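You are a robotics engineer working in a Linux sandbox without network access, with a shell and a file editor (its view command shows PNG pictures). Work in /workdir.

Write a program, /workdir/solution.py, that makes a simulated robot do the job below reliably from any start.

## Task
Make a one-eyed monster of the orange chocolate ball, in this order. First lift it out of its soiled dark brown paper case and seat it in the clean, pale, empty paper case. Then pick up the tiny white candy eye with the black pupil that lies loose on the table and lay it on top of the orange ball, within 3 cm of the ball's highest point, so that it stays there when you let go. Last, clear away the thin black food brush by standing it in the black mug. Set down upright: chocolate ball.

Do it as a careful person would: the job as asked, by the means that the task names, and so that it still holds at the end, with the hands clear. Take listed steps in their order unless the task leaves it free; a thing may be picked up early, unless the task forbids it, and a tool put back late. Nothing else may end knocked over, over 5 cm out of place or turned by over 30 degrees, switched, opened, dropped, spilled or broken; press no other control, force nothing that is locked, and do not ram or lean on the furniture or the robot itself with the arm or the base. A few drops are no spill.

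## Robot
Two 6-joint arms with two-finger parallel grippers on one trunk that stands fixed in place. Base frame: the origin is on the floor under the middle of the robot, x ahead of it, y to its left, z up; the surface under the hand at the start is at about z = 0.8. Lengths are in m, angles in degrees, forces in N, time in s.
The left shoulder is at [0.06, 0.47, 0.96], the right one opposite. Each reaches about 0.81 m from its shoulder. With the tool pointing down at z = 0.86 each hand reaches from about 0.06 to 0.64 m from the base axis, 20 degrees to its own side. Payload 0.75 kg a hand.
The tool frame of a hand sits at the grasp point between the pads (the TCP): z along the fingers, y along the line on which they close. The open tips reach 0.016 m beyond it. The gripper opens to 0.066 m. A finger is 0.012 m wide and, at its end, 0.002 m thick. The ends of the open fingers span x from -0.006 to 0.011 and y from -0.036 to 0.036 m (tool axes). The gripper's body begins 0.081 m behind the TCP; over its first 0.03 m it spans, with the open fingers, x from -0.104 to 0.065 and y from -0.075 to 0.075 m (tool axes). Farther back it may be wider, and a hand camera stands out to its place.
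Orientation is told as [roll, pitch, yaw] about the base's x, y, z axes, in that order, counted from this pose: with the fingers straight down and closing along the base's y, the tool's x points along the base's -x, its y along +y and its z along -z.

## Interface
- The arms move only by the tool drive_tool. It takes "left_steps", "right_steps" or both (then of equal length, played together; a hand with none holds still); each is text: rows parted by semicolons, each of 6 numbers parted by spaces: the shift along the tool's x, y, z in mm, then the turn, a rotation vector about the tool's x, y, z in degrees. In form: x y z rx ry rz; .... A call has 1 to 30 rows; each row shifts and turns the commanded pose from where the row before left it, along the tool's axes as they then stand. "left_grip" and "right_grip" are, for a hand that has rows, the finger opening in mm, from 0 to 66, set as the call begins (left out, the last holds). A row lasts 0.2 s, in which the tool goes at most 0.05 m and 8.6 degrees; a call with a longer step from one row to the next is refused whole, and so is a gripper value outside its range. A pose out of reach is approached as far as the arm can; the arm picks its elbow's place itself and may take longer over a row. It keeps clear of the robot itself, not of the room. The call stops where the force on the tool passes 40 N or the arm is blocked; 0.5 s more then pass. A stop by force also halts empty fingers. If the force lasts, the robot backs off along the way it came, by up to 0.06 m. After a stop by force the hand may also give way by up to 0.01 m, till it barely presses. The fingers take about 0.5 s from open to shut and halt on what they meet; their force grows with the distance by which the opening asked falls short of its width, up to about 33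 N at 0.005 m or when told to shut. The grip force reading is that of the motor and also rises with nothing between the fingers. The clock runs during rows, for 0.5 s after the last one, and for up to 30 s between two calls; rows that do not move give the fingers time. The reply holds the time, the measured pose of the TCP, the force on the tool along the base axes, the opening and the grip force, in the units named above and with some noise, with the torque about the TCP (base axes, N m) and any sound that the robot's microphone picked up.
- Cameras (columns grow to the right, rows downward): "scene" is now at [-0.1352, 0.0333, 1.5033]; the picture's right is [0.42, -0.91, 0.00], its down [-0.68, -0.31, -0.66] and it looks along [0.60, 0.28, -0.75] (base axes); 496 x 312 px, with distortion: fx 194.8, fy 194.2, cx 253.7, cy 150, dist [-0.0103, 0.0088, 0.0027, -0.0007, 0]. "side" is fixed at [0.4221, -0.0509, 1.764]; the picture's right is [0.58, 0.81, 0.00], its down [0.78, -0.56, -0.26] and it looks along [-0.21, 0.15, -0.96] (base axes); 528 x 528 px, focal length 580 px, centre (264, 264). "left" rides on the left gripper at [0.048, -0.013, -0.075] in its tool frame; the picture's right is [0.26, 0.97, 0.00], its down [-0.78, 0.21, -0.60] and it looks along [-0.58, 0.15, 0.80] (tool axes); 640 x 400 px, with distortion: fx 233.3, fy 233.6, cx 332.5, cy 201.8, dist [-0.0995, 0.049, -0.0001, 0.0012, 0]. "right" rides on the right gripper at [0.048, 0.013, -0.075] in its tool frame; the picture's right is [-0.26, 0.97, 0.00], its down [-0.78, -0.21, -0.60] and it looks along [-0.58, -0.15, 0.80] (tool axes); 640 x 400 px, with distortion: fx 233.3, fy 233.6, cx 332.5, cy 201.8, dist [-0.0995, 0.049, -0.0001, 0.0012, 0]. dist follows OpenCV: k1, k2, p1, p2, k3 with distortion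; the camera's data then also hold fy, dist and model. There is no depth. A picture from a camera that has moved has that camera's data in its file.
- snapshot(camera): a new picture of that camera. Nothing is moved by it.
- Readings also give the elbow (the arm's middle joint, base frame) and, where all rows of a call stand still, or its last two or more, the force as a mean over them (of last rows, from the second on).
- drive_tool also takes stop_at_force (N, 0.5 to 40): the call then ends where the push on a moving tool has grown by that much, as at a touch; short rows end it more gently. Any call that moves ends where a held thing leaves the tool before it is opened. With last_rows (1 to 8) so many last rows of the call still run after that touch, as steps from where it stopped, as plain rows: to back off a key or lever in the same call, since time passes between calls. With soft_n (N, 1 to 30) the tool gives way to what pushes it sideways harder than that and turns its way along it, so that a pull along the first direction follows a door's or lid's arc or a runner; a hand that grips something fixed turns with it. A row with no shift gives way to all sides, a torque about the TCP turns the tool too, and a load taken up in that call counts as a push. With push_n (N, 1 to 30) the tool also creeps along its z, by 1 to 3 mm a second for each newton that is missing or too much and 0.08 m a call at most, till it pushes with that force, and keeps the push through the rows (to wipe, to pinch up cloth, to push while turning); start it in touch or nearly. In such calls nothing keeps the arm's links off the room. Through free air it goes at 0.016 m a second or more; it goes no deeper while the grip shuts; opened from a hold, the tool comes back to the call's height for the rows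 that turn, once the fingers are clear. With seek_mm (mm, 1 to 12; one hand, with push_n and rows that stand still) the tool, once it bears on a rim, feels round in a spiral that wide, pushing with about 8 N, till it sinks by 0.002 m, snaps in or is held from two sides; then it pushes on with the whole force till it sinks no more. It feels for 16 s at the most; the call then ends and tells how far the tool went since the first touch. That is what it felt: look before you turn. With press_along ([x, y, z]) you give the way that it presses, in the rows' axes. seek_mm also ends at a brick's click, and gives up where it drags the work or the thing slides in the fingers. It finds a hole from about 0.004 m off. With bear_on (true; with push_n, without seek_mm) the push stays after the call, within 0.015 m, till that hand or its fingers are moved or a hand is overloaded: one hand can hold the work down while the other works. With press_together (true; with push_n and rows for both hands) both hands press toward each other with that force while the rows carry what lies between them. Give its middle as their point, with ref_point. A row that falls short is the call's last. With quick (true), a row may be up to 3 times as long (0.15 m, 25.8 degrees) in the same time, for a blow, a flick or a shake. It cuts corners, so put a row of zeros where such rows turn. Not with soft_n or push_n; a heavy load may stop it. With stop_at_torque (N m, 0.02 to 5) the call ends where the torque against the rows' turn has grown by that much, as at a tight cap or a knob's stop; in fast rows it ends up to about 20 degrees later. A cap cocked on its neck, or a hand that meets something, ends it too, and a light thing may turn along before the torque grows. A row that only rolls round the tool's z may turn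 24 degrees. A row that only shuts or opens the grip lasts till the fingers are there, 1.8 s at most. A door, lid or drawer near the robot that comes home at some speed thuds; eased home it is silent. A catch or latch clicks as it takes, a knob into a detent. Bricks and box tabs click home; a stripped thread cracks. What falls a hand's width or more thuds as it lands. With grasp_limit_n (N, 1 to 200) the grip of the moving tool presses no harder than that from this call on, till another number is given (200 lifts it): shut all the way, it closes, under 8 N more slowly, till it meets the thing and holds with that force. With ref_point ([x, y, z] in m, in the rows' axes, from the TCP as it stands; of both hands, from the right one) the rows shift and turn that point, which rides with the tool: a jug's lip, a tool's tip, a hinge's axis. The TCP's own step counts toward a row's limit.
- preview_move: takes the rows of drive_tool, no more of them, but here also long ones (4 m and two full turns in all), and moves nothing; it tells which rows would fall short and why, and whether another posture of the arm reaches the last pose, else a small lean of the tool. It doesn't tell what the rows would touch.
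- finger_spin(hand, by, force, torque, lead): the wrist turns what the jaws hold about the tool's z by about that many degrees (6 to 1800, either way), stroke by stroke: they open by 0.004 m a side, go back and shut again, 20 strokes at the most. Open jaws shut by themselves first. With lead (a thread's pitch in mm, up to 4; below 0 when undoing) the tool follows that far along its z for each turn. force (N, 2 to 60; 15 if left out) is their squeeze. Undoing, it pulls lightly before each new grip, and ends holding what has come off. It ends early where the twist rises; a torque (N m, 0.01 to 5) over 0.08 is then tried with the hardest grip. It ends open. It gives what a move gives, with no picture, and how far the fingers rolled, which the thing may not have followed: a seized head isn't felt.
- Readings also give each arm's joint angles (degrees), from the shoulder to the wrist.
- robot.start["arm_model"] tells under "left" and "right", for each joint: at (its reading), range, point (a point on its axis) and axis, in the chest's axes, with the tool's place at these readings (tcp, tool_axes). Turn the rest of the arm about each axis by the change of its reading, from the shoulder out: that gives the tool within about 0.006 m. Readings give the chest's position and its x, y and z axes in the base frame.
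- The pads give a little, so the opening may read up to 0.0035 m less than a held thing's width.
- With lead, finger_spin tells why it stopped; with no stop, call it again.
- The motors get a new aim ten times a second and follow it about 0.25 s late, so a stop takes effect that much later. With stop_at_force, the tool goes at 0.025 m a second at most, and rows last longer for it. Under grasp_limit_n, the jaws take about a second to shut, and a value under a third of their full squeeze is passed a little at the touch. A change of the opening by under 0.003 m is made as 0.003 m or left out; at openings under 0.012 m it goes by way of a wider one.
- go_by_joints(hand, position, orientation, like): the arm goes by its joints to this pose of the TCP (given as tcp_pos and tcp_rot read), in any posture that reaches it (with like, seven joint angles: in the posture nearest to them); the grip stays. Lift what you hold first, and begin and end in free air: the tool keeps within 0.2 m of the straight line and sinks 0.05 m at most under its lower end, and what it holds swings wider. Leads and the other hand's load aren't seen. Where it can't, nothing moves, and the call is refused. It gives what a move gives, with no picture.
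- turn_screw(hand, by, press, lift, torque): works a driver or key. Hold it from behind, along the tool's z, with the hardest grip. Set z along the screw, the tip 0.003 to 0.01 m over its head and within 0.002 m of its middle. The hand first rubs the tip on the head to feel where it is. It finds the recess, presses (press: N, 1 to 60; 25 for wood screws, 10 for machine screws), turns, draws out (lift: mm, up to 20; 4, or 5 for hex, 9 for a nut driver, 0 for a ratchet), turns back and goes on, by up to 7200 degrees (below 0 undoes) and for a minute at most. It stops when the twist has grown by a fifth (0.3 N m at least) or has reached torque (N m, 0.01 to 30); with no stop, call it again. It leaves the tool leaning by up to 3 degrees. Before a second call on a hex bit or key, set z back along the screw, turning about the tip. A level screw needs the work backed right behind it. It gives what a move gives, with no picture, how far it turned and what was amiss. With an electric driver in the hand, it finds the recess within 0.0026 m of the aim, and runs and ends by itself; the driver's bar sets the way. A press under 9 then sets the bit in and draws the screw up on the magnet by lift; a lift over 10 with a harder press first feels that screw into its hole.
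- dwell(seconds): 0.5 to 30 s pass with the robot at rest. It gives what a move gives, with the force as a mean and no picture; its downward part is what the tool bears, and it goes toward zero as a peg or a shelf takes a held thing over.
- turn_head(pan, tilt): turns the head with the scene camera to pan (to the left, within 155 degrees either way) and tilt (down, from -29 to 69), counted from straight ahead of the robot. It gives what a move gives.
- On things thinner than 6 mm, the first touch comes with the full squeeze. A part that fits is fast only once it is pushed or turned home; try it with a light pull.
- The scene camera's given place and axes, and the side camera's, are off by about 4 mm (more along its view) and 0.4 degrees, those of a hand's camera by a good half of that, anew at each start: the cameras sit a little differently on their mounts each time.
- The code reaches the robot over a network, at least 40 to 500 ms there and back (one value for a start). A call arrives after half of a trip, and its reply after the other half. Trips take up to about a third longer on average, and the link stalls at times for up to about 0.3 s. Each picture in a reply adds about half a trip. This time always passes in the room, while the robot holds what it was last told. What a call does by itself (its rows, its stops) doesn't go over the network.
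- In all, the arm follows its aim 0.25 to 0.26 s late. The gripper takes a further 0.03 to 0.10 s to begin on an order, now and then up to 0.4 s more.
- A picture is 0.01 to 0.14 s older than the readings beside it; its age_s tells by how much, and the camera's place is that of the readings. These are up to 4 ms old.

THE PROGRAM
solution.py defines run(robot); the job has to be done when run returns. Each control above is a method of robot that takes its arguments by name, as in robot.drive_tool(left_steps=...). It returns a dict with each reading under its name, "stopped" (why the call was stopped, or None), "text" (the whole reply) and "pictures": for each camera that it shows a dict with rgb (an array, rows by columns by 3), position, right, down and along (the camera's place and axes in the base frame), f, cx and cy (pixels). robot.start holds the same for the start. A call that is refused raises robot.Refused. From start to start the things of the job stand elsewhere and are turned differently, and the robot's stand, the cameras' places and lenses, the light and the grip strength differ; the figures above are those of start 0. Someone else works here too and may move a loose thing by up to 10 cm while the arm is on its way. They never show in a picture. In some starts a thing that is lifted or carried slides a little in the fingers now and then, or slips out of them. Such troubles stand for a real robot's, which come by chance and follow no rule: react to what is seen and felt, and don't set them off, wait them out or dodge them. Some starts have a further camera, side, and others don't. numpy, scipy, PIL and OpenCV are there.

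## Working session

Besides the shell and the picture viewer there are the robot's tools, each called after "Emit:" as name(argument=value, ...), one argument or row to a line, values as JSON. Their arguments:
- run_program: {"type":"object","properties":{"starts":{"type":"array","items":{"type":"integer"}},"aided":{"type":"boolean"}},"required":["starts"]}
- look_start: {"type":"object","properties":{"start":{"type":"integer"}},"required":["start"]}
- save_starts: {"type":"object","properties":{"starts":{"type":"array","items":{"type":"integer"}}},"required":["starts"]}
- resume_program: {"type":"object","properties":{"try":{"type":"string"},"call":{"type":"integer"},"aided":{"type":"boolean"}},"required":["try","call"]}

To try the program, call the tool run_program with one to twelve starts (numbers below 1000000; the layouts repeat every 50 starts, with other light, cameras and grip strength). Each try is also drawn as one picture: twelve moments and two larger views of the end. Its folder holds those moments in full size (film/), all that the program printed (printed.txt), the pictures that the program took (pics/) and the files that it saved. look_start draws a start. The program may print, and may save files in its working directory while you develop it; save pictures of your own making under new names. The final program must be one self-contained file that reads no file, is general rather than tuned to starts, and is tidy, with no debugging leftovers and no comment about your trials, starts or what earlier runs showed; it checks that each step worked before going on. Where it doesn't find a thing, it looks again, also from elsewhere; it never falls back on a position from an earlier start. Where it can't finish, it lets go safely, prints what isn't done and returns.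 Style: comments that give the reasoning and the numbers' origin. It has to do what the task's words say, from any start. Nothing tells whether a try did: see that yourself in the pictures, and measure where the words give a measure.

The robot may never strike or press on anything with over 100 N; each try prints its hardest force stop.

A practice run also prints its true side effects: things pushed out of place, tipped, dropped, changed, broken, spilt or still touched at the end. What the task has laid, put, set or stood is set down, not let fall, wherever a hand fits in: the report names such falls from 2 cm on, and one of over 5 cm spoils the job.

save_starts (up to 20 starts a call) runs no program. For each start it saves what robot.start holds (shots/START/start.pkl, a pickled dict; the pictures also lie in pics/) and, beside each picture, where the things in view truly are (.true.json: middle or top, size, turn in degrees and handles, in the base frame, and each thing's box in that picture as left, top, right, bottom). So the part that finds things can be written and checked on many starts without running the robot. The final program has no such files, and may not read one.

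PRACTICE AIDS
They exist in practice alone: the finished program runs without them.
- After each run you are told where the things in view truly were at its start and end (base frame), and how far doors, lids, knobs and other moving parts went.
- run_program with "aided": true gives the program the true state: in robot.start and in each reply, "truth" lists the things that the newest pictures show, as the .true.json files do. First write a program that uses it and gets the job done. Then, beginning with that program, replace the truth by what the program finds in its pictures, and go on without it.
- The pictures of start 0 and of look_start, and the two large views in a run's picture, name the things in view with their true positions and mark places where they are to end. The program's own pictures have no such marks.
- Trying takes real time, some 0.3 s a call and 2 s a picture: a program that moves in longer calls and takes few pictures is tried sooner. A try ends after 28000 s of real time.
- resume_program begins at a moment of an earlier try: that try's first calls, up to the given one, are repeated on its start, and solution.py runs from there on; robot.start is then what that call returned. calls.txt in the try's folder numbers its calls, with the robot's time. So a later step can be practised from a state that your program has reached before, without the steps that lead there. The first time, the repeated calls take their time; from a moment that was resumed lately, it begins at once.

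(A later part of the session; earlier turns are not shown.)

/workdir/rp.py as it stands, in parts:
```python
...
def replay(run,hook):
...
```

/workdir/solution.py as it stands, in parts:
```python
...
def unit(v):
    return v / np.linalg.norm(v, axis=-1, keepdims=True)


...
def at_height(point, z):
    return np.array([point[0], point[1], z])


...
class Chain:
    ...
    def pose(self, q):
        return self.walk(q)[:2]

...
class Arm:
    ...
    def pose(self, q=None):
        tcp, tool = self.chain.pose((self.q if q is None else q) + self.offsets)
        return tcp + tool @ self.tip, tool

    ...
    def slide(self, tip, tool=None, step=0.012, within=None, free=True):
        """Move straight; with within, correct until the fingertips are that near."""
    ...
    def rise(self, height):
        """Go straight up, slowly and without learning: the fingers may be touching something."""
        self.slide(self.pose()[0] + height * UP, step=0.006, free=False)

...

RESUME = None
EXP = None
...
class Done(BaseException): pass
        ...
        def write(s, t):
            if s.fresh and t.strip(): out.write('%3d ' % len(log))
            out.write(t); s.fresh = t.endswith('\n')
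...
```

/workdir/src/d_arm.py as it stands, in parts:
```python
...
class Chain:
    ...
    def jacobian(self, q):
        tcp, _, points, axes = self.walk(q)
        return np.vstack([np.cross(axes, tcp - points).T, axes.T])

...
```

```bash
cd /workdir && cat src/e_cal.py src/f1_ball.py src/f2_eye.py src/f3_case.py src/f4_brush.py
```

```text
# ---------------------------------------------------------------- calibration

def finger_outline(opening):
    """Points on the three edges that outline each fingertip, their directions and a point inside."""
    points, along, inside = [], [], []
    for side in (-1, 1):
        near = np.array([TIP_HALF, side * (opening / 2 + 0.00015), 0.0])
        far = near * [-1, 1, 1]
        edges = ((near, far - near, np.linspace(0.3, 0.7, 4)),
                 (far, 0.03 * np.array([-FLARE_FAR, side * FLARE_IN, -1]), np.linspace(0.15, 0.9, 10)),
                 (near + [0, side * TIP_THICK, 0], 0.02 * np.array([FLARE_NEAR, side * FLARE_OUT, -1]),
                  np.linspace(0.2, 0.9, 10)))
        for first, direction, parts in edges:
            points += [first + direction * part for part in parts]
            along += [direction * 0.01] * len(parts)
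            inside += [[0.002, side * (opening / 2 + 0.0015), -0.01]] * len(parts)
    return np.array(points), np.array(along), np.array(inside)


def calibrate_mount(arm, views):
    """Fit the camera's place on the hand to the outline of the black fingers in its pictures."""
    place, axes = arm.lens_place, arm.lens_axes
    spread = np.repeat([0.002, np.radians(0.2)], 3)     # the mount's stated error

    def seen(view, points, x):
        view.place, view.axes = place + x[:3] * spread[:3], rot(x[3:] * spread[3:]) @ axes
        return view.pixels(points)

    x = np.zeros(6)
    for reach in (18, 9, 5, 3):     # px; 18 covers three times the stated error
        found = []
        for view in views:
            points, along, inside = finger_outline(view.opening)
            pixels = seen(view, points, x)
            across = unit((seen(view, points + along, x) - pixels) @ [[0, 1], [-1, 0]])
            across *= np.sign(((pixels - seen(view, inside, x)) * across).sum(1))[:, None]
            steps = np.arange(-reach - 3, reach + 3.1, 0.25)
            profiles = sample(view.rgb[..., 0], pixels[:, None] + across[:, None] * steps[:, None])
            # The edge is a rise out of black within 5 px; only bright backgrounds count.
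            rise = (profiles[:, 20:] - profiles[:, :-20]) * (profiles[:, :-20] < 75)
            edge = steps[0] + 0.25 * half_way(profiles[..., None], rise.argmax(1), 20)
            good = rise.max(1) > 80
            found.append((view, points[good], (pixels + across * edge[:, None])[good], across[good]))

        def misses(x):
            return np.concatenate([0.3 * x] + [((seen(view, points, x) - pixels) * across).sum(1)
                                               for view, points, pixels, across in found])

        x = least_squares(misses, x, loss="soft_l1", f_scale=0.3).x
    fitting = np.sum(np.abs(misses(x)[6:]) < 0.7)
    if fitting < 40:
        raise Trouble("the %s fingertips don't show clearly in their camera" % arm.side)
    arm.lens_place, arm.lens_axes = place + x[:3] * spread[:3], rot(x[3:] * spread[3:]) @ axes
    for view in views:
        arm.mount(view, view.q)
        arm.mask_fingers(view)


def table_matches(views, step, reach):
    """Spots of the table's pattern that two views share: (view, its ray, other view, its ray).

    The views are compared as seen from above, where they differ by little more than a shift
    of up to reach. Rays are in the cameras' own axes.
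    """
    grid = level_grid((0.2, 0.76, -0.5, 0.6), TABLE, step)
    half, reach = 12, int(reach / step)
    plans = []
    for view in views:
        plan, valid = view.plan(np.log(view.grey), grid)
        ray = grid - view.place
        valid &= np.hypot(ray[..., 0], ray[..., 1]) < -1.7 * ray[..., 2]    # steeper than 30 degrees
        pattern = (blur(plan, 1.0, valid) - blur(plan, 5.0, valid)) * valid     # without the shadows
        plans.append((pattern, cv2.erode(valid.astype(np.uint8), np.ones((2 * half + 1,) * 2),
                                         borderValue=0)))
    matches = []
    for i, (pattern, valid) in enumerate(plans):
        corners = cv2.goodFeaturesToTrack(pattern, 120, 0.002, half, mask=valid, blockSize=9)
        for j, (other, other_valid) in enumerate(plans[:i] if corners is not None else []):
            other = np.pad(other, reach)
            pairs = []
            for c, r in corners[:, 0].astype(int):
                if not other_valid[r, c]:
                    continue
                fit = cv2.matchTemplate(other[r - half:r + half + 2 * reach + 1,
                                              c - half:c + half + 2 * reach + 1],
                                        pattern[r - half:r + half + 1, c - half:c + half + 1],
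                                        cv2.TM_CCOEFF_NORMED)
                _, best, _, (u, v) = cv2.minMaxLoc(fit)
                if best < 0.75 or not (0 < u < 2 * reach and 0 < v < 2 * reach):
                    continue
                # A parabola through the peak gives the fraction of a cell.
                shift = [k - reach + (a - b) / (2 * (a + b - 2 * best) - 1e-9) for k, a, b in
                         ((v, fit[v - 1, u], fit[v + 1, u]), (u, fit[v, u - 1], fit[v, u + 1]))]
                pairs.append([grid[r, c], grid[r, c] + np.r_[shift, 0] * step])
            matches += [(i, (a - views[i].place) @ views[i].axes, j,
                         (b - views[j].place) @ views[j].axes) for a, b in pairs]
    return [np.array(column) for column in zip(*matches)]


def calibrate_joints(arms, views):
    """Find the joints' offsets at which all views agree on where the table's pattern lies.

    Returns the median disagreement that is left.
    """
    # What to expect: the wrists carry most of the stated 2 to 6 degrees, the tips some millimetres.
    spread = np.r_[np.radians([1, 1, 1, 3, 3, 3]), [0.002] * 3]

    def adopt(x):
        for arm, values in zip(arms, x.reshape(-1, 9) * spread):
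            arm.offsets, arm.tip = values[:6], TIP + values[6:]
        for view in views:
            view.arm.mount(view, view.q)

    def spots(index, rays):
        places = np.array([view.place for view in views])[index]
        rays = np.einsum("nij,nj->ni", np.array([view.axes for view in views])[index], rays)
        return places[:, :2] + rays[:, :2] * (TABLE - places[:, 2:]) / rays[:, 2:]

    x = np.concatenate([np.r_[arm.offsets, arm.tip - TIP] / spread for arm in arms])
    # Six degrees at 0.4 m shift the pattern by 40 mm. Things that stand up from the table give
    # false matches, which the tightening loss leaves out.
    for step, reach, scales in ((0.002, 0.05, (8, 3, 1.5)), (0.002, 0.016, (2, 1)),
                                (0.001, 0.005, (0.5,))):
        matches = table_matches(views, step, reach)
        if not matches or len(matches[0]) < 60:
            raise Trouble("the hand cameras share too little of the table's pattern")

        def misses(x):
            adopt(x)
            return 1000 * (spots(*matches[:2]) - spots(*matches[2:]))

        for scale in scales:
            for _ in range(3):
                weight = 1 / np.sqrt(scale ** 2 + (misses(x) ** 2).sum(1, keepdims=True))
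                weight *= weight * scale
                x = least_squares(lambda x: np.r_[x, (misses(x) * weight).ravel()], x, max_nfev=4).x
        left = np.median(np.linalg.norm(misses(x), axis=1)) / 1000
    return left


# ---------------------------------------------------------------- finding the ball

def orange(rgb, share=0.47):
    """The ball's colour: the wood has over half as much green as red, and twice this much blue."""
    red, green, blue = np.moveaxis(rgb, -1, 0)
    return (green < share * red) & (blue < 0.16 * red) & (red > 70)


def fit_ball(view, way):
    """Fit a sphere to the outline near where way (from the camera) puts it.

    Returns the corrected way and the share of the whole outline that was seen and fits.
    """
    turns = np.linspace(0, 2 * np.pi, 120, endpoint=False)
    for slack in (0.3, 0.12, 0.05):
        axis, size = unit(way), np.arcsin(min(BALL_R / np.linalg.norm(way), 0.7))
        first = unit(np.cross(axis, view.axes[:, 1]))
        out = np.outer(np.cos(turns), first) + np.outer(np.sin(turns), np.cross(axis, first))
        reach = slack * size * view.f + 5       # px; an edge is up to 5 px wide
        angles = size + np.arange(-reach, reach, 0.25) / view.f
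        points = view.place + np.cos(angles)[:, None] * axis + np.sin(angles)[:, None] * out[:, None]
        profiles = view.sample(view.rgb, points)
        redness = profiles @ [1.0, -1.0, -1.0]
        drop = (redness[:, :-20] - redness[:, 20:]) * orange(profiles[:, :-20])
        starts = drop.argmax(1)
        edges = angles[0] + 0.25 * half_way(profiles, starts, 20) / view.f
        rays = np.cos(edges)[:, None] * axis + np.sin(edges)[:, None] * out
        rays = rays[(drop.max(1) > 25) & view.shows(view.place + rays)]
        if len(rays) < 20:
            return way, 0.0

        def misses(way):
            size = np.arcsin(min(BALL_R / np.linalg.norm(way), 0.7))
            return (np.arccos(np.clip(rays @ unit(way), -1, 1)) - size) * view.f

        way = least_squares(misses, way, loss="cauchy", f_scale=0.5, x_scale=0.001).x
    return way, np.sum(np.abs(misses(way)) < 0.8) / len(turns)


def ball_guesses(view):
    """Ways from the camera to where balls would fill the widest orange patches.

    A brown thing behind the ball may merge with it, so a narrower range of hues is tried too.
    """
    for share in (0.47, 0.37):
        mask = (orange(blur(view.rgb, 0.7), share) * view.free).astype(np.uint8)
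        outlines = cv2.findContours(cv2.morphologyEx(mask, cv2.MORPH_OPEN, disc(2)), cv2.RETR_EXTERNAL,
                                    cv2.CHAIN_APPROX_NONE)[0]
        for outline in sorted(outlines, key=cv2.contourArea)[-3:]:
            patch = cv2.fillPoly(np.zeros_like(mask), [outline], 1)     # with its highlights
            if patch.sum() > 80:
                rays = view.rays(np.argwhere(patch)[::3, ::-1])
                axis = unit(rays.mean(0))
                # A disc's radius is the root of twice its mean squared distance from the middle.
                size = np.sqrt(2 * np.mean(np.arccos(np.clip(rays @ axis, -1, 1)) ** 2))
                yield axis * BALL_R / np.sin(size)


def find_balls(view, zone=ZONE):
    """Orange balls on the table as (share of the outline that fits, middle), the clearest first."""
    balls = []
    guesses = [np.array([np.mean(zone[:2]), np.mean(zone[2:]), BALL_Z]) - view.place]
    for guess in guesses + list(ball_guesses(view)):
        way, share = fit_ball(view, guess)
        middle, far = view.place + way, np.linalg.norm(way)
        # The size tells the distance to a tenth; from afar the known height tells it better.
        if share > 0.35 and abs(middle[2] - BALL_Z) < 0.1 * far:
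            if far > 0.22:
                middle = view.place + way * (BALL_Z - view.place[2]) / way[2]
            if in_zone(middle, zone):
                balls.append((share, middle))
    return sorted(balls, key=lambda ball: -ball[0])


# ---------------------------------------------------------------- finding the eye

def find_pupils(view, zone=ZONE, z=TABLE + EYE_H, wary=True):
    """Small dark dots at height z as (clearness, place), the clearest first.

    In this light the white of the eye looks just like the wood, so only the pupil stands out.
    A dot is clear if it is much darker than the darkest spot on a ring round it, and that spot
    little darker than the ring's mean: lines, crossings of the lace and knots all fail at this.
    Where the eye is known to be, there is no need to be wary of the second part, which the edge
    of a finger's shadow would spoil.
    """
    step = 0.0005
    grid = level_grid(zone, z, step)
    plan, valid = view.plan(view.grey, grid)
    plan = blur(plan, 0.0006 / step) * valid
    kernel = ring(0.0042 / step)
    darkest = cv2.erode(plan, kernel, borderValue=0)
    mean = cv2.filter2D(plan, -1, kernel / kernel.sum()) + 1
    clearness = (darkest - plan - wary * (mean - darkest)) / mean
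    # A pupil has to be 3 px across, and on something light: shadows take away up to two thirds.
    clearness *= valid & (np.linalg.norm(grid - view.place, axis=-1) < view.f * PUPIL_R / 1.4)
    clearness *= mean > 0.22 * view.wood()
    dots = []
    for r, c in peaks(clearness, 0.14, 10):
        window = np.s_[r - 7:r + 8, c - 7:c + 8]
        weight = np.maximum(darkest[r, c] + plan[r, c] - 2 * plan[window], 0) * disc(7)
        place = np.tensordot(weight, grid[window], 2) / weight.sum()
        # Threads that run outward from the dot, past where the white would end, count against it.
        dots.append((clearness[r, c] - 3 * wary * view.threads(place, 0.008), place))
    return sorted((dot for dot in dots if dot[0] > 0.14), key=lambda dot: -dot[0])


# ---------------------------------------------------------------- finding the clean case and the mug

def fit_circle(view, middle, radius, edges):
    """Fit a level circle to the places where edges(profiles) finds it along outward lines.

    Returns the middle, the share of the circle that shows, and the share that also fits.
    """
    out = circle(120)
    radii = radius + np.arange(-0.009, 0.0091, 0.00025)
    for _ in range(2):
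        points = middle + out[:, None] * radii[:, None]
        shown = view.shows(points[:, ::18]).all(1)
        index, clear = edges(view.sample(view.rgb, points))
        found = (middle + out * (radii[0] + 0.00025 * index)[:, None])[shown & clear]
        if len(found) < 15:
            return middle, shown.mean(), 0.0

        def misses(xy):
            return 1000 * (np.linalg.norm(found[:, :2] - xy, axis=1) - radius)

        middle = np.r_[least_squares(misses, middle[:2], loss="cauchy", x_scale=0.001).x, middle[2]]
    return middle, shown.mean(), np.sum(np.abs(misses(middle[:2])) < 2) / len(out)


def case_edges(profiles):
    """Going outward, the paper's shaded inside gives way to something at least a seventh lighter."""
    # The mean over five lines, two pleats, evens out the teeth of the rim.
    light = uniform_filter1d(profiles @ [0.0, 1.0, 1.5] + 10, 5, axis=0, mode="wrap")
    rise = np.log(light[:, 24:] / light[:, :-24])
    return half_way(light[..., None], rise.argmax(1), 24), rise.max(1) > 0.14


def find_cases(view, zone=ZONE):
    """Pale paper cases as (share of the rim that fits, middle of the rim), the clearest first."""
    step = 0.0015
    grid = level_grid(np.add(zone, [-0.05, 0.05, -0.05, 0.05]), CASE_Z, step)
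    plan, valid = view.plan(np.log(view.rgb @ np.float32([0, 1, 1.5]) + 10), grid)
    slope = np.stack(np.gradient(blur(plan, 1.2, valid)), -1)
    # Faint and strong edges get the same vote, for the circles that they run round.
    slope *= (valid / (np.linalg.norm(slope, axis=-1) + 0.03))[..., None]
    kernel = ring(CASE_R / step)
    outward = np.indices(kernel.shape) - len(kernel) // 2
    votes = sum(cv2.filter2D(slope[..., k], -1, outward[k] * kernel / (kernel.sum() * CASE_R / step))
                for k in (0, 1))
    cases = []
    for r, c in peaks(votes * in_zone(grid, zone).astype(np.float32), 0.12, 12)[:6]:
        middle, shown, fitting = fit_circle(view, grid[r, c], CASE_R, case_edges)
        if fitting < max(0.25, 0.6 * shown):
            continue
        inside = view.seen(view.rgb, middle + np.vstack([0.02 * circle(60), 0.03 * circle(60)]))
        outside = view.seen(view.rgb, middle + 0.048 * circle(60))
        # The paper keeps about 0.45 of the table's green and 0.35 of its blue. The soiled case
        # and the mug are far darker, the ball has no blue, and the lace is full of threads.
        red, green, blue = np.median(inside, 0) / np.percentile(outside, 70, 0)
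        if 0.27 < green < 0.7 and 0.17 < blue < 0.9 * red and view.threads(middle, 0.025) < 0.07:
            cases.append((fitting, middle))
    return sorted(cases, key=lambda case: -case[0])


def find_pleats(view, middle):
    """A case within 10 mm of middle, by the rhythm of its rim: (how well it keeps it, middle).

    This needs a close view, but only a third of the rim: the rest may be behind the ball.
    """
    middles = level_grid(np.repeat(middle[:2], 2) + [-0.01, 0.01, -0.01, 0.01], CASE_Z, 0.0007)
    beat = np.tile([1, 1j, -1, -1j], PLEATS)
    total = 0
    for radius in (CASE_R - 0.0015, CASE_R):
        points = middles[:, :, None] + radius * circle(4 * PLEATS)
        # Two pleats at a time give a phase; faint and strong ones get the same vote.
        phase = uniform_filter1d(np.log(view.sample(view.grey, points)) * beat, 8, mode="wrap")
        shown = uniform_filter1d(1.0 * view.shows(points), 8, mode="wrap") > 0.99
        total = total + np.mean(shown * phase / (np.abs(phase) + 0.015), -1) / 2
    peak = np.unravel_index(np.abs(total).argmax(), total.shape)
    return abs(total[peak]) / max(shown[peak].mean(), 0.35), middles[peak]


def find_mugs(view, zone=ZONE):
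    """Dark mugs as (clearness, middle of the rim), the clearest first.

    The rim is lighter than some of what lies beside it and darker than the rest, so only the
    direction of the edges counts; squaring the slope as a complex number drops its sign.
    """
    step = 0.001
    grid = level_grid(np.add(zone, [-0.05, 0.05, -0.05, 0.05]), MUG_Z, step)
    plan, valid = view.plan(np.log(view.rgb @ np.float32([0, 1, 1.5]) + 10), grid)
    slope = np.tensordot([1, 1j], np.gradient(blur(plan, 0.8, valid)), 1)
    strength = blur(np.abs(slope) ** 2, 1.5, valid) + 0.015 ** 2   # the wood's grain stays below this
    kernel = ring(RIM_R / step).astype(np.float32)
    outward = np.exp(2j * np.angle(np.tensordot([1, 1j], np.indices(kernel.shape) - len(kernel) // 2, 1)))
    votes = sum(cv2.filter2D(blur(part(slope ** 2), 1.5, valid) * valid / strength, -1, part(outward) * kernel)
                for part in (np.real, np.imag))
    votes /= np.maximum(cv2.filter2D(np.float32(valid), -1, kernel), 0.6 * kernel.sum())
    mugs, red = [], view.rgb[..., 0] / view.wood(view.rgb[..., 0])
    for r, c in peaks(blur(votes, 1) * in_zone(grid, zone), 0.42, 15):
        middle = grid[r, c]
        body = np.vstack([at_height(middle, z) + 0.025 * circle(12) for z in (TABLE + 0.02, TABLE + 0.05)])
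        body, ground = (view.seen(red, part) for part in (body, at_height(middle, TABLE) + 0.07 * circle(36)))
        # The inside keeps half of the table's red and the wall a quarter, but the ball 0.7.
        clearness = votes[r, c] - np.median(body)
        if (clearness > 0.22 and np.median(body) < 0.6 and np.percentile(ground, 75) > 0.65
                and view.threads(middle, 0.025) < 0.05):
            mugs.append((clearness, middle))
    return sorted(mugs, key=lambda mug: -mug[0])


def mug_contrast(view, mug):
    """How much darker the foot of a mug within 9 mm of this place is than the table round it.

    This serves when a hand hides the rim. It is not a number if the foot is hidden too.
    """
    facing = np.arctan2(*(view.place - mug)[1::-1]) + np.radians(np.arange(-90, 91, 15))
    wall = np.vstack([0.031 * heading(facing) + UP * z for z in (0.008, 0.025, 0.045)])
    ground = np.vstack([0.049 * heading(facing)] + [0.049 * heading(facing[::12]) + UP * z for z in (0.02, 0.04)])
    middles = level_grid(np.repeat(mug[:2], 2) + [-0.009, 0.01, -0.009, 0.01], TABLE, 0.003).reshape(-1, 1, 3)
    # The glaze keeps a quarter of the table's light, and a shadow over a half.
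    light = np.clip(view.grey / view.wood(), 0.25, 0.55) / 0.3
    (outside, some), (inside, more) = ((view.sample(light, middles + part), view.shows(middles + part))
                                       for part in (ground, wall))
    if min(some.mean(), more.mean()) < 0.5:
        return np.nan
    return np.max((outside * some).sum(1) / (some.sum(1) + 1e-6) - (inside * more).sum(1) / (more.sum(1) + 1e-6))


def handle_places(mug, view):
    """Which of 36 directions the mug's handle may lie in: all but those where the table shows."""
    arc = np.array([[0.06, 0.076], [0.072, 0.055], [0.064, 0.035]])     # from the axis, above the table
    points = at_height(mug, TABLE) + circle(36)[:, None] * arc[:, :1] + UP * arc[:, 1:]
    # The handle is 10 mm thick and each point may be 4 mm off, so look all round it.
    near = points[:, :, None] + 0.004 * np.vstack([np.eye(3), -np.eye(3)])
    light = (view.sample(view.grey, near) > 0.55 * view.wood()) & view.shows(near)
    return ~light.all(2).any(1)


# ---------------------------------------------------------------- finding the brush

def trace_brush(view, point, way):
    """Follow a dark line on the table from a point on it, both ways.

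    Returns (length seen, [bristle end, handle end]), or None if it can't be the brush.
    """
    along, across = np.arange(-0.17, 0.17, 0.001), np.arange(-0.009, 0.0091, 0.0005)
    for reach in (0.025, 0.06, 0.17):
        side = np.cross(UP, way)
        strip = point + along[:, None, None] * way + across[:, None] * side
        grey = uniform_filter1d(view.sample(view.grey, strip), 3, axis=0)
        ground = np.minimum(grey[:, :5].mean(1), grey[:, -5:].mean(1))
        open_table = view.shows(strip[:, ::18]).all(1) & (ground > 0.3 * view.wood())
        dark = np.maximum(0.92 - grey / ground[:, None], 0)
        width = dark.sum(1) * 0.5   # mm of black: 4 at the brush's waist, 1 at its point
        runs = label(binary_closing(open_table & (width > 0.7), np.ones(7)))[0]
        run = np.nonzero(runs == np.bincount(runs[150:190], np.minimum(runs[150:190], 1)).argmax())[0]
        fit = run[(np.abs(along[run]) < reach) & open_table[run] & (width[run] > 0.7)]
        if len(fit) < 20:
            return None
        centres = dark[fit] ** 2 @ across / (dark[fit] ** 2).sum(1)
        line = least_squares(lambda x: 1000 * (x[0] + x[1] * along[fit] - centres), [0, 0],
                             loss="cauchy", f_scale=0.5)
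        point, way = point + side * line.x[0], unit(way + side * line.x[1])
    length, waist = along[run[-1]] - along[run[0]], np.percentile(width[run], 75)
    # The lace's threads are thinner, bent, and swell by 2 mm wherever others cross them.
    swell = np.percentile(np.abs(np.diff(width[run[::4]])), 85)
    if not (0.045 < length < BRUSH_L + 0.015 and 2.4 < waist < 7 and swell < 0.8
            and np.percentile(np.abs(line.fun), 80) < 0.6):
        return None
    # An end is the brush's own if bare table follows it; else it is hidden or over the edge.
    own = [open_table[max(run[0] - 6, 0):run[0]].all(), open_table[run[-1]:run[-1] + 6].all()]
    if not any(own) or (all(own) and length < BRUSH_L - 0.025):
        return None
    middle = np.mean(np.array([along[run[0]] + BRUSH_L / 2, along[run[-1]] - BRUSH_L / 2])[own])
    # Near the bristles it has half the width of its waist, near the other end over 0.8 of it.
    stout = np.where(own, [width[run[8:25]].mean() / waist, width[run[-25:-8]].mean() / waist], 0.7)
    ends = point + np.outer(middle + np.array([-0.5, 0.5]) * BRUSH_L, way)
    return length, ends[np.argsort(stout)]


def find_brushes(view, zone=ZONE):
    """Thin, straight, black things on the table as (length seen, both ends), the longest first."""
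    step = 0.002
    grid = level_grid(zone, BRUSH_Z, step)
    plan, valid = view.plan(blur(view.grey, 1.0), grid)
    plan, cells = plan * valid, np.indices(plan.shape).astype(np.float32)
    best, ways = np.zeros_like(plan), np.zeros(plan.shape + (3,))
    for way in circle(72)[:36]:
        # A line is darker than the table 8 mm to both sides of it, over 44 mm of its length.
        shift = np.float32([-way[1], way[0]])[:, None, None] * 0.008 / step
        ground = np.minimum(*(cv2.remap(plan, *(cells + sign * shift)[::-1], cv2.INTER_LINEAR)
                              for sign in (-1, 1)))
        dark = np.clip(1 - plan / (ground + 1), -0.3, 1) * valid * (ground > 0.3 * view.wood())
        kernel = cv2.line(np.zeros((23, 23), np.float32), np.int32(11.5 - 11 * way[1::-1]),
                          np.int32(11.5 + 11 * way[1::-1]), 1)
        score = cv2.filter2D(dark, -1, kernel / kernel.sum())
        ways[score > best], best = way, np.maximum(score, best)
    traced = [trace_brush(view, grid[r, c], ways[r, c]) for r, c in peaks(best, 0.3, 15)[:6]]
    return sorted(filter(None, traced), key=lambda brush: -brush[0])


def standing_brush(view, mug):
    """How dark, against its two sides, the darkest line is that leads from a mug's floor over its rim."""
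    feet = level_grid(np.repeat(mug[:2], 2) + [-0.033, 0.034, -0.033, 0.034], MUG_FLOOR, 0.004).reshape(-1, 3)
    feet = feet[np.linalg.norm((feet - mug)[:, :2], axis=1) < 0.034, None]
    rests = mug + (RIM_R - 0.003) * circle(120)[:, None, None]
    points = rests + unit(rests - feet) * np.linspace(-0.055, 0.015, 12)[:, None]
    aside = 0.006 * unit(np.cross(rests - feet, rests - view.place))
    ground = np.minimum(view.sample(view.grey, points + aside), view.sample(view.grey, points - aside))
    dark = (1 - view.sample(view.grey, points) / ground) * view.shows(points)
    return np.percentile(dark, 25, axis=-1).max()


def table_front(view):
    """The x of the table's front edge, where the dark floor gives way to the wood."""
    grid = level_grid((ZONE[0] - 0.04, 0.36, -0.2, 0.3), TABLE, 0.002)
    light = np.percentile(view.sample(view.grey, grid), 60, axis=1)
    return grid[2 + np.argmax(light[4:] - light[:-4]), 0, 0]
```

```bash
cd /workdir && cat jl.py lg.py; grep -n "touch\|eye miss\|Trouble\|grip" runs/013_start4/out.txt | head -60
```

```text
# jl.py RUN a b : joint-level aims and readings by call
import sys,numpy as np
from rp import replay
np.set_printoptions(precision=2,suppress=True,linewidth=200,sign=' ',floatmode='fixed')
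rec=[]
def hook(G,w):
    f=G['Arm'].send
    def send(self,aims,**o):
        q0,a0=self.q.copy(),self.aim.copy()
        try: f(self,aims,**o)
        finally: rec.append((w.n,self.side,a0,self.aim.copy(),q0,self.q.copy(),self.band(self.q),self.pose()[0],o))
    G['Arm'].send=send
replay(sys.argv[1],hook)
D=np.degrees
for n,s,a0,a,q0,q,b,tip,o in rec:
    if int(sys.argv[2])<=n<=int(sys.argv[3]): print(n,'da',D(a-a0)[:5],'dq',D(q-q0)[:5],'lag',D(a-q)[:5],'b',D(b[:,1:3]).T.ravel(),'z %.1f'%(1000*tip[2]))
import pickle,sys,numpy as np
np.set_printoptions(precision=1,suppress=True,linewidth=200)
start,log=pickle.load(open(f'runs/{sys.argv[1]}/log.pkl','rb'))
a=int(sys.argv[2]) if len(sys.argv)>2 else 0; b=int(sys.argv[3]) if len(sys.argv)>3 else 9999
last={}
names=['chocolate bomb','paper case','candy eye','food brush','mug','soiled paper case']
for n,(name,kw,r) in enumerate([('start',{},start)]+log):
    if not isinstance(r,dict): print(n,name,'REFUSED',r); continue
    ch=''
    for t in r.get('truth',[]):
        if t['name'] in names:
            c=np.r_[np.array(t['centre'])*1000,t['yaw'],t['tilt']]
            if t['name'] in last and np.abs(c-last[t['name']]).max()>0.5: ch+=' %s%s'%(t['name'][:9],c.astype(int))
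            last[t['name']]=c
    if not a<=n<=b: continue
    if name=='snapshot':
        if ch: print(n,'  snap',ch)
        continue
    h='left' if 'left_steps' in kw or kw.get('hand')=='left' else 'right'
    if 't' in r: print(n,'%.1f'%r['t'],h[0],kw.get(h+'_steps','').count(';')+1,np.array(r[h+'_tcp_pos'])*1000,'F',np.array(r[h+'_contact_force']),'o %.1f'%(r[h+'_opening']*1000),r[h+'_finger_force'],kw.get(h+'_grip',''),(r['stopped'] or '')[:60],ch,r.get('sound',''))
17: 50 # grip ball 0.0619 15.6
23: 62 # touch [ 0.12 -0.23  3.7 ]
32: 80 # touch [-0.85 -0.09  7.21]
33: 81 # touch [-0.6  -0.83  7.5 ]
34: 82 # eye miss [ 4.8  -0.12 -0.85] 807.4952889643813 0.36343735456466675
35: 86 # touch [-0.33  1.3   1.32]
36: 87 # touch [-0.4   1.3  -0.89]
37: 88 # touch [-0.36  1.1  -2.59]
38: 89 # touch [-1.39  1.2  -5.57]
39: 90 # touch [-1.28  1.23 -7.08]
40: 91 # touch [-1.27  1.11 -7.08]
41: 92 # touch [-1.17  1.12 -7.17]
42: 93 # eye miss [-6.34  1.64  1.12] 800.3212190371942 0.42849865555763245
43: 99 # touch [-0.33  2.97 -0.29]
44:100 # touch [-0.33  2.97 -0.29]
45:101 # eye miss [-2.13 -1.32  0.37] 800.0325413712471 0.2941479980945587
46:104 # grip eye 0.0 25.9
47:107 Trouble: the eye isn't where it was
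54:121 # touch [ 0.2  -0.69  3.22]
55:122 # touch [-0.06 -1.16  1.51]
56:123 # touch [ 0.01 -0.94  0.21]
57:124 # touch [ 0.78 -2.6   0.28]
58:125 # eye miss [ 2.41  0.28 -0.43] 800.2751836201742 0.3862822651863098
59:130 # touch [0.89 0.69 1.66]
60:131 # touch [ 1.47 -0.12 -0.05]
61:132 # touch [ 1.57 -0.14 -0.16]
62:133 # eye miss [ 0.65 -1.31 -0.11] 800.119450353808 0.3461555242538452
63:136 # grip eye 0.0081 20.1
64:137 Trouble: the left arm was stopped: stopped in row 4 (left hand): the held thing left the tool; the commanded pose is now the measured one
71:153 Trouble: the eye has moved
77:166 # touch [-0.66 -0.75  2.15]
78:167 # touch [-0.39 -0.23  0.46]
79:168 # touch [-0.37 -0.32  0.47]
80:169 # eye miss [ 0.    0.16 -0.  ] 800.4656385958244 0.4775681793689728
81:172 # grip eye 0.0083 17.3
84:182 # touch [-0.51  1.3   1.73]
85:183 # touch [0.03 0.82 0.23]
94:197 # touch [0.74 0.03 2.02]
95:198 # touch [1.06 0.14 0.54]
96:199 # touch [1.19 0.04 0.43]
97:200 # touch [ 1.4  -0.08  0.43]
98:204 # grip brush 0.0044 20.5
103:212 # touch [-0.49 -0.28  2.35]
104:213 # touch [-0.41  0.03  0.86]
105:214 # touch [-0.15  1.13 -0.11]
106:215 # touch [ 0.19  2.5  -0.86]
```

```bash
cd /workdir && timeout 300 python jl.py 013_start4 72 104; python lg.py 013_start4 72 104 | cut -c1-150
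```

```text
72 da [ 0.00  0.00  0.00  0.00  0.00] dq [-0.04 -0.01  0.01 -0.04 -0.26] lag [ 0.17 -1.43 -0.38  0.05 -0.03] b [-2.65 -0.31 -0.88  0.03] z 914.4
75 da [  0.40  13.45  -1.92   0.27 -11.25] dq [  0.51  12.58  -1.89   0.03 -10.70] lag [ 0.06 -0.56 -0.42  0.28 -0.58] b [-2.81 -0.35 -0.88  0.03] z 813.0
77 da [-0.28  0.26  1.16  0.00 -0.65] dq [-0.06  0.53  0.09  0.07 -0.72] lag [-0.16 -0.84  0.65  0.21 -0.51] b [-2.81 -0.40 -0.77  0.03] z 807.8
78 da [ 0.00 -2.40  0.15  0.00 -0.06] dq [-0.07 -0.10  0.14  0.01 -0.01] lag [-0.10 -3.14  0.67  0.20 -0.56] b [-2.81 -0.51 -0.77  0.19] z 808.0
79 da [ 0.32  0.00  0.29  0.00 -0.58] dq [ 0.11 -0.39  0.65  0.03 -0.50] lag [ 0.12 -2.76  0.30  0.17 -0.64] b [-2.89 -0.51 -0.77  0.31] z 808.5
80 da [ 0.00  0.18  0.08 -0.00 -0.26] dq [ 0.04 -0.10  0.30  0.01 -0.36] lag [ 0.08 -2.48  0.08  0.16 -0.54] b [-2.88 -0.51 -0.77  0.31] z 808.1
81 da [ 0.00  0.18  0.08 -0.00 -0.26] dq [ 0.02 -0.01 -0.00 -0.03 -0.19] lag [ 0.06 -2.28  0.17  0.18 -0.61] b [-2.88 -0.51 -0.77  0.31] z 808.3
83 da [ 0.00 -1.30 -1.30  0.00  1.95] dq [-0.00 -0.67 -0.81  0.19  1.55] lag [ 0.07 -2.91 -0.32 -0.01 -0.21] b [-2.89 -0.51 -0.77  0.31] z 818.2
84 da [ 0.00 -0.63  2.22 -0.28 -0.66] dq [ 0.02 -0.60  1.41 -0.17 -0.40] lag [ 0.05 -2.94  0.49 -0.11 -0.47] b [-2.87 -0.50 -0.77  0.31] z 816.5
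85 da [ 0.00  2.71  0.23  0.00 -0.56] dq [ 0.04  0.08  0.87 -0.29 -0.99] lag [ 0.01 -0.31 -0.15  0.17 -0.04] b [-2.87 -0.50 -0.77  0.35] z 811.7
86 da [ 0.00  0.18  0.09 -0.00 -0.26] dq [ 0.02  0.17  0.11 -0.03 -0.30] lag [-0.01 -0.30 -0.18  0.20  0.01] b [-2.87 -0.50 -0.77  0.35] z 809.7
87 da [ 0.00  0.18  0.08 -0.00 -0.26] dq [ 0.01  0.20  0.09  0.00 -0.28] lag [-0.01 -0.32 -0.18  0.19  0.02] b [-2.87 -0.50 -0.77  0.35] z 807.5
88 da [ 0.00  0.18  0.08 -0.00 -0.26] dq [ 0.01  0.14  0.10 -0.02 -0.32] lag [-0.02 -0.28 -0.21  0.21  0.09] b [-2.87 -0.50 -0.77  0.35] z 805.8
89 da [ 0.00  0.18  0.08 -0.00 -0.26] dq [ 0.03  0.29  0.06  0.20 -0.15] lag [-0.04 -0.38 -0.19  0.00 -0.01] b [-2.87 -0.50 -0.77  0.35] z 802.8
90 da [ 0.00  0.19  0.07 -0.00 -0.26] dq [-0.01  0.15  0.04 -0.00 -0.18] lag [-0.03 -0.35 -0.15  0.00 -0.09] b [-2.87 -0.50 -0.77  0.35] z 801.3
91 da [ 0.00  0.19  0.07 -0.00 -0.26] dq [ 0.00 -0.00  0.01  0.00 -0.04] lag [-0.03 -0.16 -0.08 -0.00 -0.31] b [-2.87 -0.50 -0.77  0.35] z 801.3
92 da [ 0.00  0.19  0.07 -0.00 -0.25] dq [-0.01  0.02 -0.01 -0.00 -0.01] lag [-0.02  0.01 -0.00 -0.00 -0.56] b [-2.87 -0.50 -0.77  0.35] z 801.2
94 da [ 0.00 -3.61 -1.09  0.00  1.89] dq [-0.05 -0.92 -0.40  0.09  1.39] lag [ 0.03 -2.69 -0.68 -0.09 -0.06] b [-2.87 -0.50 -0.77  0.35] z 811.2
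95 da [-0.36  3.54 -2.21  0.00  0.96] dq [-0.19  1.06 -1.68 -0.07  0.49] lag [-0.13 -0.20 -1.22 -0.01  0.40] b [-2.90 -0.51 -0.77  0.35] z 809.8
96 da [ 0.00  0.08 -0.11  0.00  0.00] dq [-0.02  0.02 -0.06  0.01  0.03] lag [-0.12 -0.14 -1.27 -0.02  0.38] b [-2.90 -0.43 -0.88  0.35] z 809.9
97 da [ 0.00  0.07 -0.10  0.00  0.00] dq [ 0.01  0.37 -0.60  0.00  0.22] lag [-0.13 -0.45 -0.77 -0.03  0.16] b [-2.91 -0.36 -0.98  0.35] z 809.4
98 da [ 0.00  0.33  1.50  0.00 -1.15] dq [-0.08  0.12  1.22  0.10 -1.21] lag [-0.05 -0.23 -0.50 -0.12  0.22] b [-2.90 -0.38 -0.93  0.35] z 802.4
99 da [ 0.00  0.18  0.08 -0.00 -0.25] dq [-0.01  0.14  0.04  0.01 -0.11] lag [-0.04 -0.19 -0.46 -0.13  0.07] b [-2.90 -0.38 -0.93  0.35] z 800.9
100 da [ 0.00  0.18  0.07 -0.00 -0.25] dq [ 0.00  0.00  0.00  0.00  0.00] lag [-0.03 -0.01 -0.39 -0.13 -0.18] b [-2.90 -0.38 -0.93  0.35] z 800.9
102 da [ 0.00 -3.61 -0.86  0.00  1.53] dq [-0.02 -1.05  0.03 -0.18  0.80] lag [-0.02 -2.57 -1.28  0.05  0.55] b [-2.89 -0.38 -0.93  0.35] z 810.3
103 da [ 0.01  0.94  0.99 -0.01 -0.57] dq [ 0.02 -0.06  0.27  0.17 -0.30] lag [-0.03 -1.57 -0.56 -0.12  0.28] b [-2.89 -0.38 -0.93  0.35] z 809.6
104 da [ 0.00  0.00  0.00  0.00  0.00] dq [-0.05 -0.03  0.01 -0.23  0.19] lag [ 0.02 -1.54 -0.57  0.11  0.09] b [-2.89 -0.38 -0.93  0.35] z 809.7
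72 154.6 l 4 [314.   10.4 931. ] F [ 3.6 -7.7  1.5] o 24.2 0.0 24   
75 159.0 l 12 [322.2 -18.  829.8] F [-6.3 13.5  2.3] o 24.2 0.2    
77 161.2 l 4 [322.8 -18.5 824.6] F [ 1.4 -2.7  5.7] o 24.2 0.0    
78 162.9 l 4 [323.1 -17.8 824.8] F [  9.2 -20.4  -5.5] o 24.2 0.1    
79 164.6 l 4 [321.6 -17.4 825.3] F [ 10.5 -18.8  -4.3] o 24.2 0.1    
80 166.1 l 3 [321.1 -17.4 824.9] F [ 10.  -19.1  -3.4] o 24.2 0.2    
81 167.6 l 3 [321.3 -18.1 825.2] F [ 5.9 -9.6 -2.5] o 24.2 0.0    
83 170.0 l 5 [321.3 -18.9 835. ] F [ 0.5 -0.5 -8. ] o 24.2 0.0    
84 171.6 l 4 [319.2 -14.2 833.3] F [  9.6 -19.3  -3.6] o 24.2 0.0    
85 173.5 l 5 [318.7 -12.6 828.5] F [ 2.  -3.3  5.1] o 24.2 0.0    
86 175.0 l 3 [318.6 -12.7 826.5] F [ 2.6 -3.8  5.4] o 24.2 0.0    
87 176.5 l 3 [318.5 -12.7 824.3] F [ 1.7 -1.4  5.8] o 24.2 0.0    
88 178.0 l 3 [318.5 -12.9 822.6] F [ 1.9 -2.9  4.9] o 24.2 0.0    
89 179.4 l 3 [317.5 -12.8 819.6] F [-0.3 -0.7  4.4] o 24.2 0.0    
90 180.9 l 3 [317.6 -12.8 818.1] F [ 0.4 -1.4  6.3] o 24.2 0.2    
91 182.4 l 3 [317.6 -12.9 818.1] F [-1.5 -0.4  9.8] o 24.2 0.0    
92 183.8 l 3 [317.7 -12.9 818. ] F [-0.5  0.4 12.2] o 24.2 0.1    
94 186.2 l 5 [317.9 -12.5 828. ] F [ 0.2 -2.  -9.3] o 24.2 0.1    
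95 187.9 l 4 [322.2 -16.2 826.6] F [-10.2  17.6   0.8] o 24.2 0.2    
96 189.5 l 4 [322.4 -16.3 826.7] F [-9.2 17.  -0.4] o 24.2 0.0    
97 191.2 l 4 [323.1 -17.9 826.2] F [-9.9 19.   0.8] o 24.2 0.1    
98 193.1 l 5 [322.  -15.  819.2] F [ 1.1 -4.4  5.7] o 24.2 0.0    
99 194.6 l 3 [322.  -14.8 817.7] F [-0.3  0.5  8.6] o 24.2 0.2    
100 196.0 l 3 [322.  -14.8 817.7] F [-0.2 -0.4 10.2] o 24.2 0.1    
102 198.6 l 5 [322.5 -14.1 827.1] F [ 1.2 -2.7 -8. ] o 24.2 0.1    
103 199.9 l 2 [321.7 -14.1 826.4] F [  6.9 -14.6  -1.2] o 24.2 0.0    
104 202.6 l 4 [322.4 -13.  826.5] F [  5.3 -10.2  -0.5] o 0.0 25.9 0   
```

```bash
cd /workdir && cat rp.py && cat > t32.py <<'E'
import sys,numpy as np
from rp import replay
np.set_printoptions(precision=2,suppress=True,linewidth=200,sign=' ',floatmode='fixed')
rec=[]
def hook(G,w):
    t=G['Arm'].take
    def take(self,r):
        t(self,r); self.wr=np.r_[r[self.side+'_contact_force'],r[self.side+'_wrist_torque']]
    G['Arm'].take=take
    f=G['Arm'].send
    def send(self,aims,**o):
        q0,a0=self.q.copy(),self.aim.copy()
        try: f(self,aims,**o)
        finally: rec.append((w.n,self.side,a0,self.aim.copy(),q0,self.q.copy(),self.chain.jacobian(self.q).T@self.wr,self.q[2]-self.chain.straight))
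    G['Arm'].send=send
replay(sys.argv[1],hook)
D=np.degrees
for n,s,a0,a,q0,q,tau,b in rec:
    if int(sys.argv[2])<=n<=int(sys.argv[3]): print(n,'da',D(a-a0)[[1,2,4]],'dq',D(q-q0)[[1,2,4]],'lag',D(a-q)[[1,2,4]],'tau',tau[[1,2,4]],'bend %.0f'%D(b))
E
timeout 300 python t32.py 013_start4 72 104
```

```text
# replay a run's own solution.py on its log, with hooks
import pickle,sys,io,contextlib,numpy as np
def replay(run,hook):
    src=open(f'/workdir/runs/{run}/solution.py').read()
    G={}; exec(compile(src,'sol','exec'),G)
    start,log=pickle.load(open(f'/workdir/runs/{run}/log.pkl','rb'))
    class Refused(Exception): pass
    class W:
        n=0
        def __getattr__(s,name):
            def call(**kw):
                if s.n>=len(log): raise StopIteration
                e=log[s.n]; s.n+=1; assert e[0]==name,(s.n,name,e[0])
                if not isinstance(e[2],dict): raise Refused(*e[2])
                return e[2]
            return call
    W.start=start; W.Refused=Refused; w=W()
    hook(G,w)
    with contextlib.redirect_stdout(io.StringIO()):
        try: G['_run'](w)
        except (StopIteration,AssertionError) as e: print('replay ended',e,file=sys.stderr)
    return G
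if __name__=='__main__':
  for run in sys.argv[1:]:
    rec=[]
    def hook(G,w):
        f=G['Arm'].follow
        def follow(self,path,free=True):
            q0=self.q.copy(); b=self.band.copy()
            f(self,path,free)
            P=np.array([q0]+list(path)); run_len=np.zeros(6)
            for j in range(6):
                d=np.diff(P[:,j]); k=len(d)-1; s=np.sign(d[np.nonzero(np.abs(d)>1e-5)[0][-1]]) if (np.abs(d)>1e-5).any() else 0
                t=0
                while k>=0 and d[k]*s>=-1e-5: t+=d[k]; k-=1
                run_len[j]=t
            tip,tool=self.pose(); _,_,pts,ax=self.chain.walk(self.q)
            rec.append(dict(n=w.n,side=self.side,q=self.q.copy(),q0=q0,goal=path[-1],lag=self.aim-self.q,run=run_len,free=free,band=b,tip=tip,pts=pts,ax=ax,rows=len(path)))
        G['Arm'].follow=follow
    replay(run,hook); pickle.dump(rec,open(f'runs/{run}/follow.pkl','wb')); print(run,len(rec))
72 da [ 0.00  0.00  0.00] dq [-0.01  0.01 -0.26] lag [-1.43 -0.38 -0.03] tau [-0.68 -2.39 -1.37] bend 63
75 da [ 13.45  -1.92 -11.25] dq [ 12.58  -1.89 -10.70] lag [-0.56 -0.42 -0.58] tau [ 1.08  4.42  3.25] bend 62
77 da [ 0.26  1.16 -0.65] dq [ 0.53  0.09 -0.72] lag [-0.84  0.65 -0.51] tau [-3.18 -2.35 -0.41] bend 62
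78 da [-2.40  0.15 -0.06] dq [-0.10  0.14 -0.01] lag [-3.14  0.67 -0.56] tau [-0.01 -5.49 -4.22] bend 62
79 da [ 0.00  0.29 -0.58] dq [-0.39  0.65 -0.50] lag [-2.76  0.30 -0.64] tau [-0.13 -5.19 -3.66] bend 62
80 da [ 0.18  0.08 -0.26] dq [-0.10  0.30 -0.36] lag [-2.48  0.08 -0.54] tau [-0.66 -5.53 -3.72] bend 63
81 da [ 0.18  0.08 -0.26] dq [-0.01 -0.00 -0.19] lag [-2.28  0.17 -0.61] tau [ 0.26 -2.45 -1.71] bend 63
83 da [-1.30 -1.30  1.95] dq [-0.67 -0.81  1.55] lag [-2.91 -0.32 -0.21] tau [ 3.99  1.94 -0.18] bend 62
84 da [-0.63  2.22 -0.66] dq [-0.60  1.41 -0.40] lag [-2.94  0.49 -0.47] tau [-0.56 -5.57 -3.89] bend 63
85 da [ 2.71  0.23 -0.56] dq [ 0.08  0.87 -0.99] lag [-0.31 -0.15 -0.04] tau [-2.89 -2.41 -0.54] bend 64
86 da [ 0.18  0.09 -0.26] dq [ 0.17  0.11 -0.30] lag [-0.30 -0.18  0.01] tau [-3.17 -2.76 -0.70] bend 64
87 da [ 0.18  0.08 -0.26] dq [ 0.20  0.09 -0.28] lag [-0.32 -0.18  0.02] tau [-3.10 -2.10 -0.26] bend 64
88 da [ 0.18  0.08 -0.26] dq [ 0.14  0.10 -0.32] lag [-0.28 -0.21  0.09] tau [-2.74 -2.23 -0.45] bend 65
89 da [ 0.18  0.08 -0.26] dq [ 0.29  0.06 -0.15] lag [-0.38 -0.19 -0.01] tau [-2.26 -1.29 -0.04] bend 65
90 da [ 0.19  0.07 -0.26] dq [ 0.15  0.04 -0.18] lag [-0.35 -0.15 -0.09] tau [-3.28 -2.03 -0.15] bend 65
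91 da [ 0.19  0.07 -0.26] dq [-0.00  0.01 -0.04] lag [-0.16 -0.08 -0.31] tau [-4.76 -2.34  0.24] bend 65
92 da [ 0.19  0.07 -0.25] dq [ 0.02 -0.01 -0.01] lag [ 0.01 -0.00 -0.56] tau [-5.95 -2.90  0.29] bend 65
94 da [-3.61 -1.09  1.89] dq [-0.92 -0.40  1.39] lag [-2.69 -0.68 -0.06] tau [ 4.51  1.94 -0.35] bend 64
95 da [ 3.54 -2.21  0.96] dq [ 1.06 -1.68  0.49] lag [-0.20 -1.22  0.40] tau [ 1.89  5.90  3.56] bend 63
96 da [ 0.08 -0.11  0.00] dq [ 0.02 -0.06  0.03] lag [-0.14 -1.27  0.38] tau [ 2.45  5.98  3.45] bend 63
97 da [ 0.07 -0.10  0.00] dq [ 0.37 -0.60  0.22] lag [-0.45 -0.77  0.16] tau [ 2.06  6.24  3.80] bend 62
98 da [ 0.33  1.50 -1.15] dq [ 0.12  1.22 -1.21] lag [-0.23 -0.50  0.22] tau [-3.36 -2.79 -0.68] bend 63
99 da [ 0.18  0.08 -0.25] dq [ 0.14  0.04 -0.11] lag [-0.19 -0.46  0.07] tau [-4.19 -1.99  0.26] bend 63
100 da [ 0.18  0.07 -0.25] dq [ 0.00  0.00  0.00] lag [-0.01 -0.39 -0.18] tau [-5.03 -2.59  0.20] bend 63
102 da [-3.61 -0.86  1.53] dq [-1.05  0.03  0.80] lag [-2.57 -1.28  0.55] tau [ 3.65  1.17 -0.64] bend 63
103 da [ 0.94  0.99 -0.57] dq [-0.06  0.27 -0.30] lag [-1.57 -0.56  0.28] tau [-1.09 -4.43 -2.71] bend 63
104 da [ 0.00  0.00  0.00] dq [-0.03  0.01  0.19] lag [-1.54 -0.57  0.09] tau [-0.86 -3.16 -1.83] bend 64
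```

```bash
cd /workdir && cat > x2.py <<'E'
def EXP(job):
    arm = job.arms[1]
    D = np.degrees
    def show(t, q0):
        print(t, 'dq', D(arm.q - q0)[[1,2,4]], 'lag', D(arm.aim - arm.q)[[1,2,4]])
    base = arm.aim.copy()
    q0 = arm.q.copy(); arm.send([base] * 10); show('still', q0)
    e = np.radians(np.eye(6)[1])
    for k in range(2):
        q0 = arm.q.copy(); arm.send([base - 0.6 * e, base] * 3 + [base] * 2); show('wiggle', q0)
    arm.rise(0.03)
    for sgn in (1, -1, 1):
        tip, tool = arm.pose()
        out = unit(at_height(tip - arm.chain.shoulder, 0))
        q0 = arm.q.copy(); arm.slide(tip + sgn * 0.004 * out); show('move', q0)
        base = arm.aim.copy(); s = 1 if (base - arm.q)[1] < -0.025 else -1
        q0 = arm.q.copy(); arm.send([base + s * 0.8 * e, base] * 3 + [base] * 2); show('wiggle', q0)
E
cp runs/013_start4/solution.py /tmp/s.py; python - <<'E'
s=open('/tmp/s.py').read().replace("RESUME = None","RESUME = ('013_start4', 77)")+open('/workdir/x2.py').read()
open('/workdir/solution.py','w').write(s)
E
```

```text
(no output)
```

Emit:
resume_program(
  try="013_start4",
  call=77,
  aided=true,
)

```text
start 4: the program ran to its end; ended at 205 s after 10 calls; force stops 0; side effects: none; picture: runs/014_start4/film.png
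truly, at the start (base frame, m): chocolate bomb middle [0.48, -0.09, 0.833], turned -90.0 degrees; paper case middle [0.449, 0.045, 0.814], turned -71.0 degrees; candy eye middle [0.323, -0.011, 0.802], turned -53.0 degrees; food brush middle [0.33, 0.2, 0.803], turned -142.0 degrees; mug middle [0.468, 0.299, 0.847], turned 113.0 degrees; soiled paper case middle [0.48, -0.09, 0.814], turned -90.0 degrees
truly, at the end (base frame, m): chocolate bomb middle [0.45, 0.046, 0.833], turned -79.0 degrees; paper case middle [0.449, 0.045, 0.814], turned -71.0 degrees; candy eye middle [0.323, -0.011, 0.802], turned -53.0 degrees; food brush middle [0.33, 0.2, 0.803], turned -142.0 degrees; mug middle [0.468, 0.299, 0.847], turned 113.0 degrees; soiled paper case middle [0.481, -0.091, 0.814], turned -90.0 degrees; right table drawer middle [0.521, -0.27, 0.683], slid to 0.0 (shut 0.0, open 0.36); round piping nozzle middle [0.572, -0.394, 0.814], turned -4.0 degrees; chocolate bomb with eyes middle [0.711, 0.053, 0.833], turned -90.0 degrees; round-tip piping bag middle [0.569, -0.488, 0.82]; paper case of the bomb with eyes middle [0.712, 0.05, 0.815], turned -70.0 degrees; grass piping nozzle middle [0.651, -0.394, 0.814], turned -177.0 degrees; small bowl middle [0.767, -0.006, 0.82], turned -90.0 degrees; skeleton hand ornament middle [0.698, 0.217, 0.821], turned -90.0 degrees
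truly, parts that move: right table drawer slides from 0 (shut) to 360 (open) mm: 0 at the start, 0 to 0 on the way, 0 at the end; left table drawer slides from 0 (shut) to 360 (open) mm: 0 at the start, 0 to 0 on the way, 0 at the end; string lights switch slides from -12 (shut) to 0 (open) mm: -0 at the start, -0 to -0 on the way, -0 at the end
 78 still dq [ 0.32  0.33 -0.17] lag [-1.15  0.33 -0.34]
 79 wiggle dq [-0.01  0.41 -0.39] lag [-1.14 -0.08  0.05]
 80 wiggle dq [ 0.01 -0.28  0.09] lag [-1.15  0.19 -0.04]
 82 move dq [ 0.95 -2.01  0.89] lag [-0.64 -0.28  0.09]
 83 wiggle dq [ 0.03  0.25 -0.27] lag [-0.67 -0.53  0.36]
 84 move dq [-0.69  1.22 -0.26] lag [-2.96  0.5  -0.71]
 85 wiggle dq [-0.12  0.64 -0.54] lag [-2.84 -0.14 -0.17]
 86 move dq [ 0.83 -1.39  0.45] lag [-0.55 -0.77  0.5 ]
 87 wiggle dq [ 0.07 -0.38  0.62] lag [-0.62 -0.39 -0.12]
```

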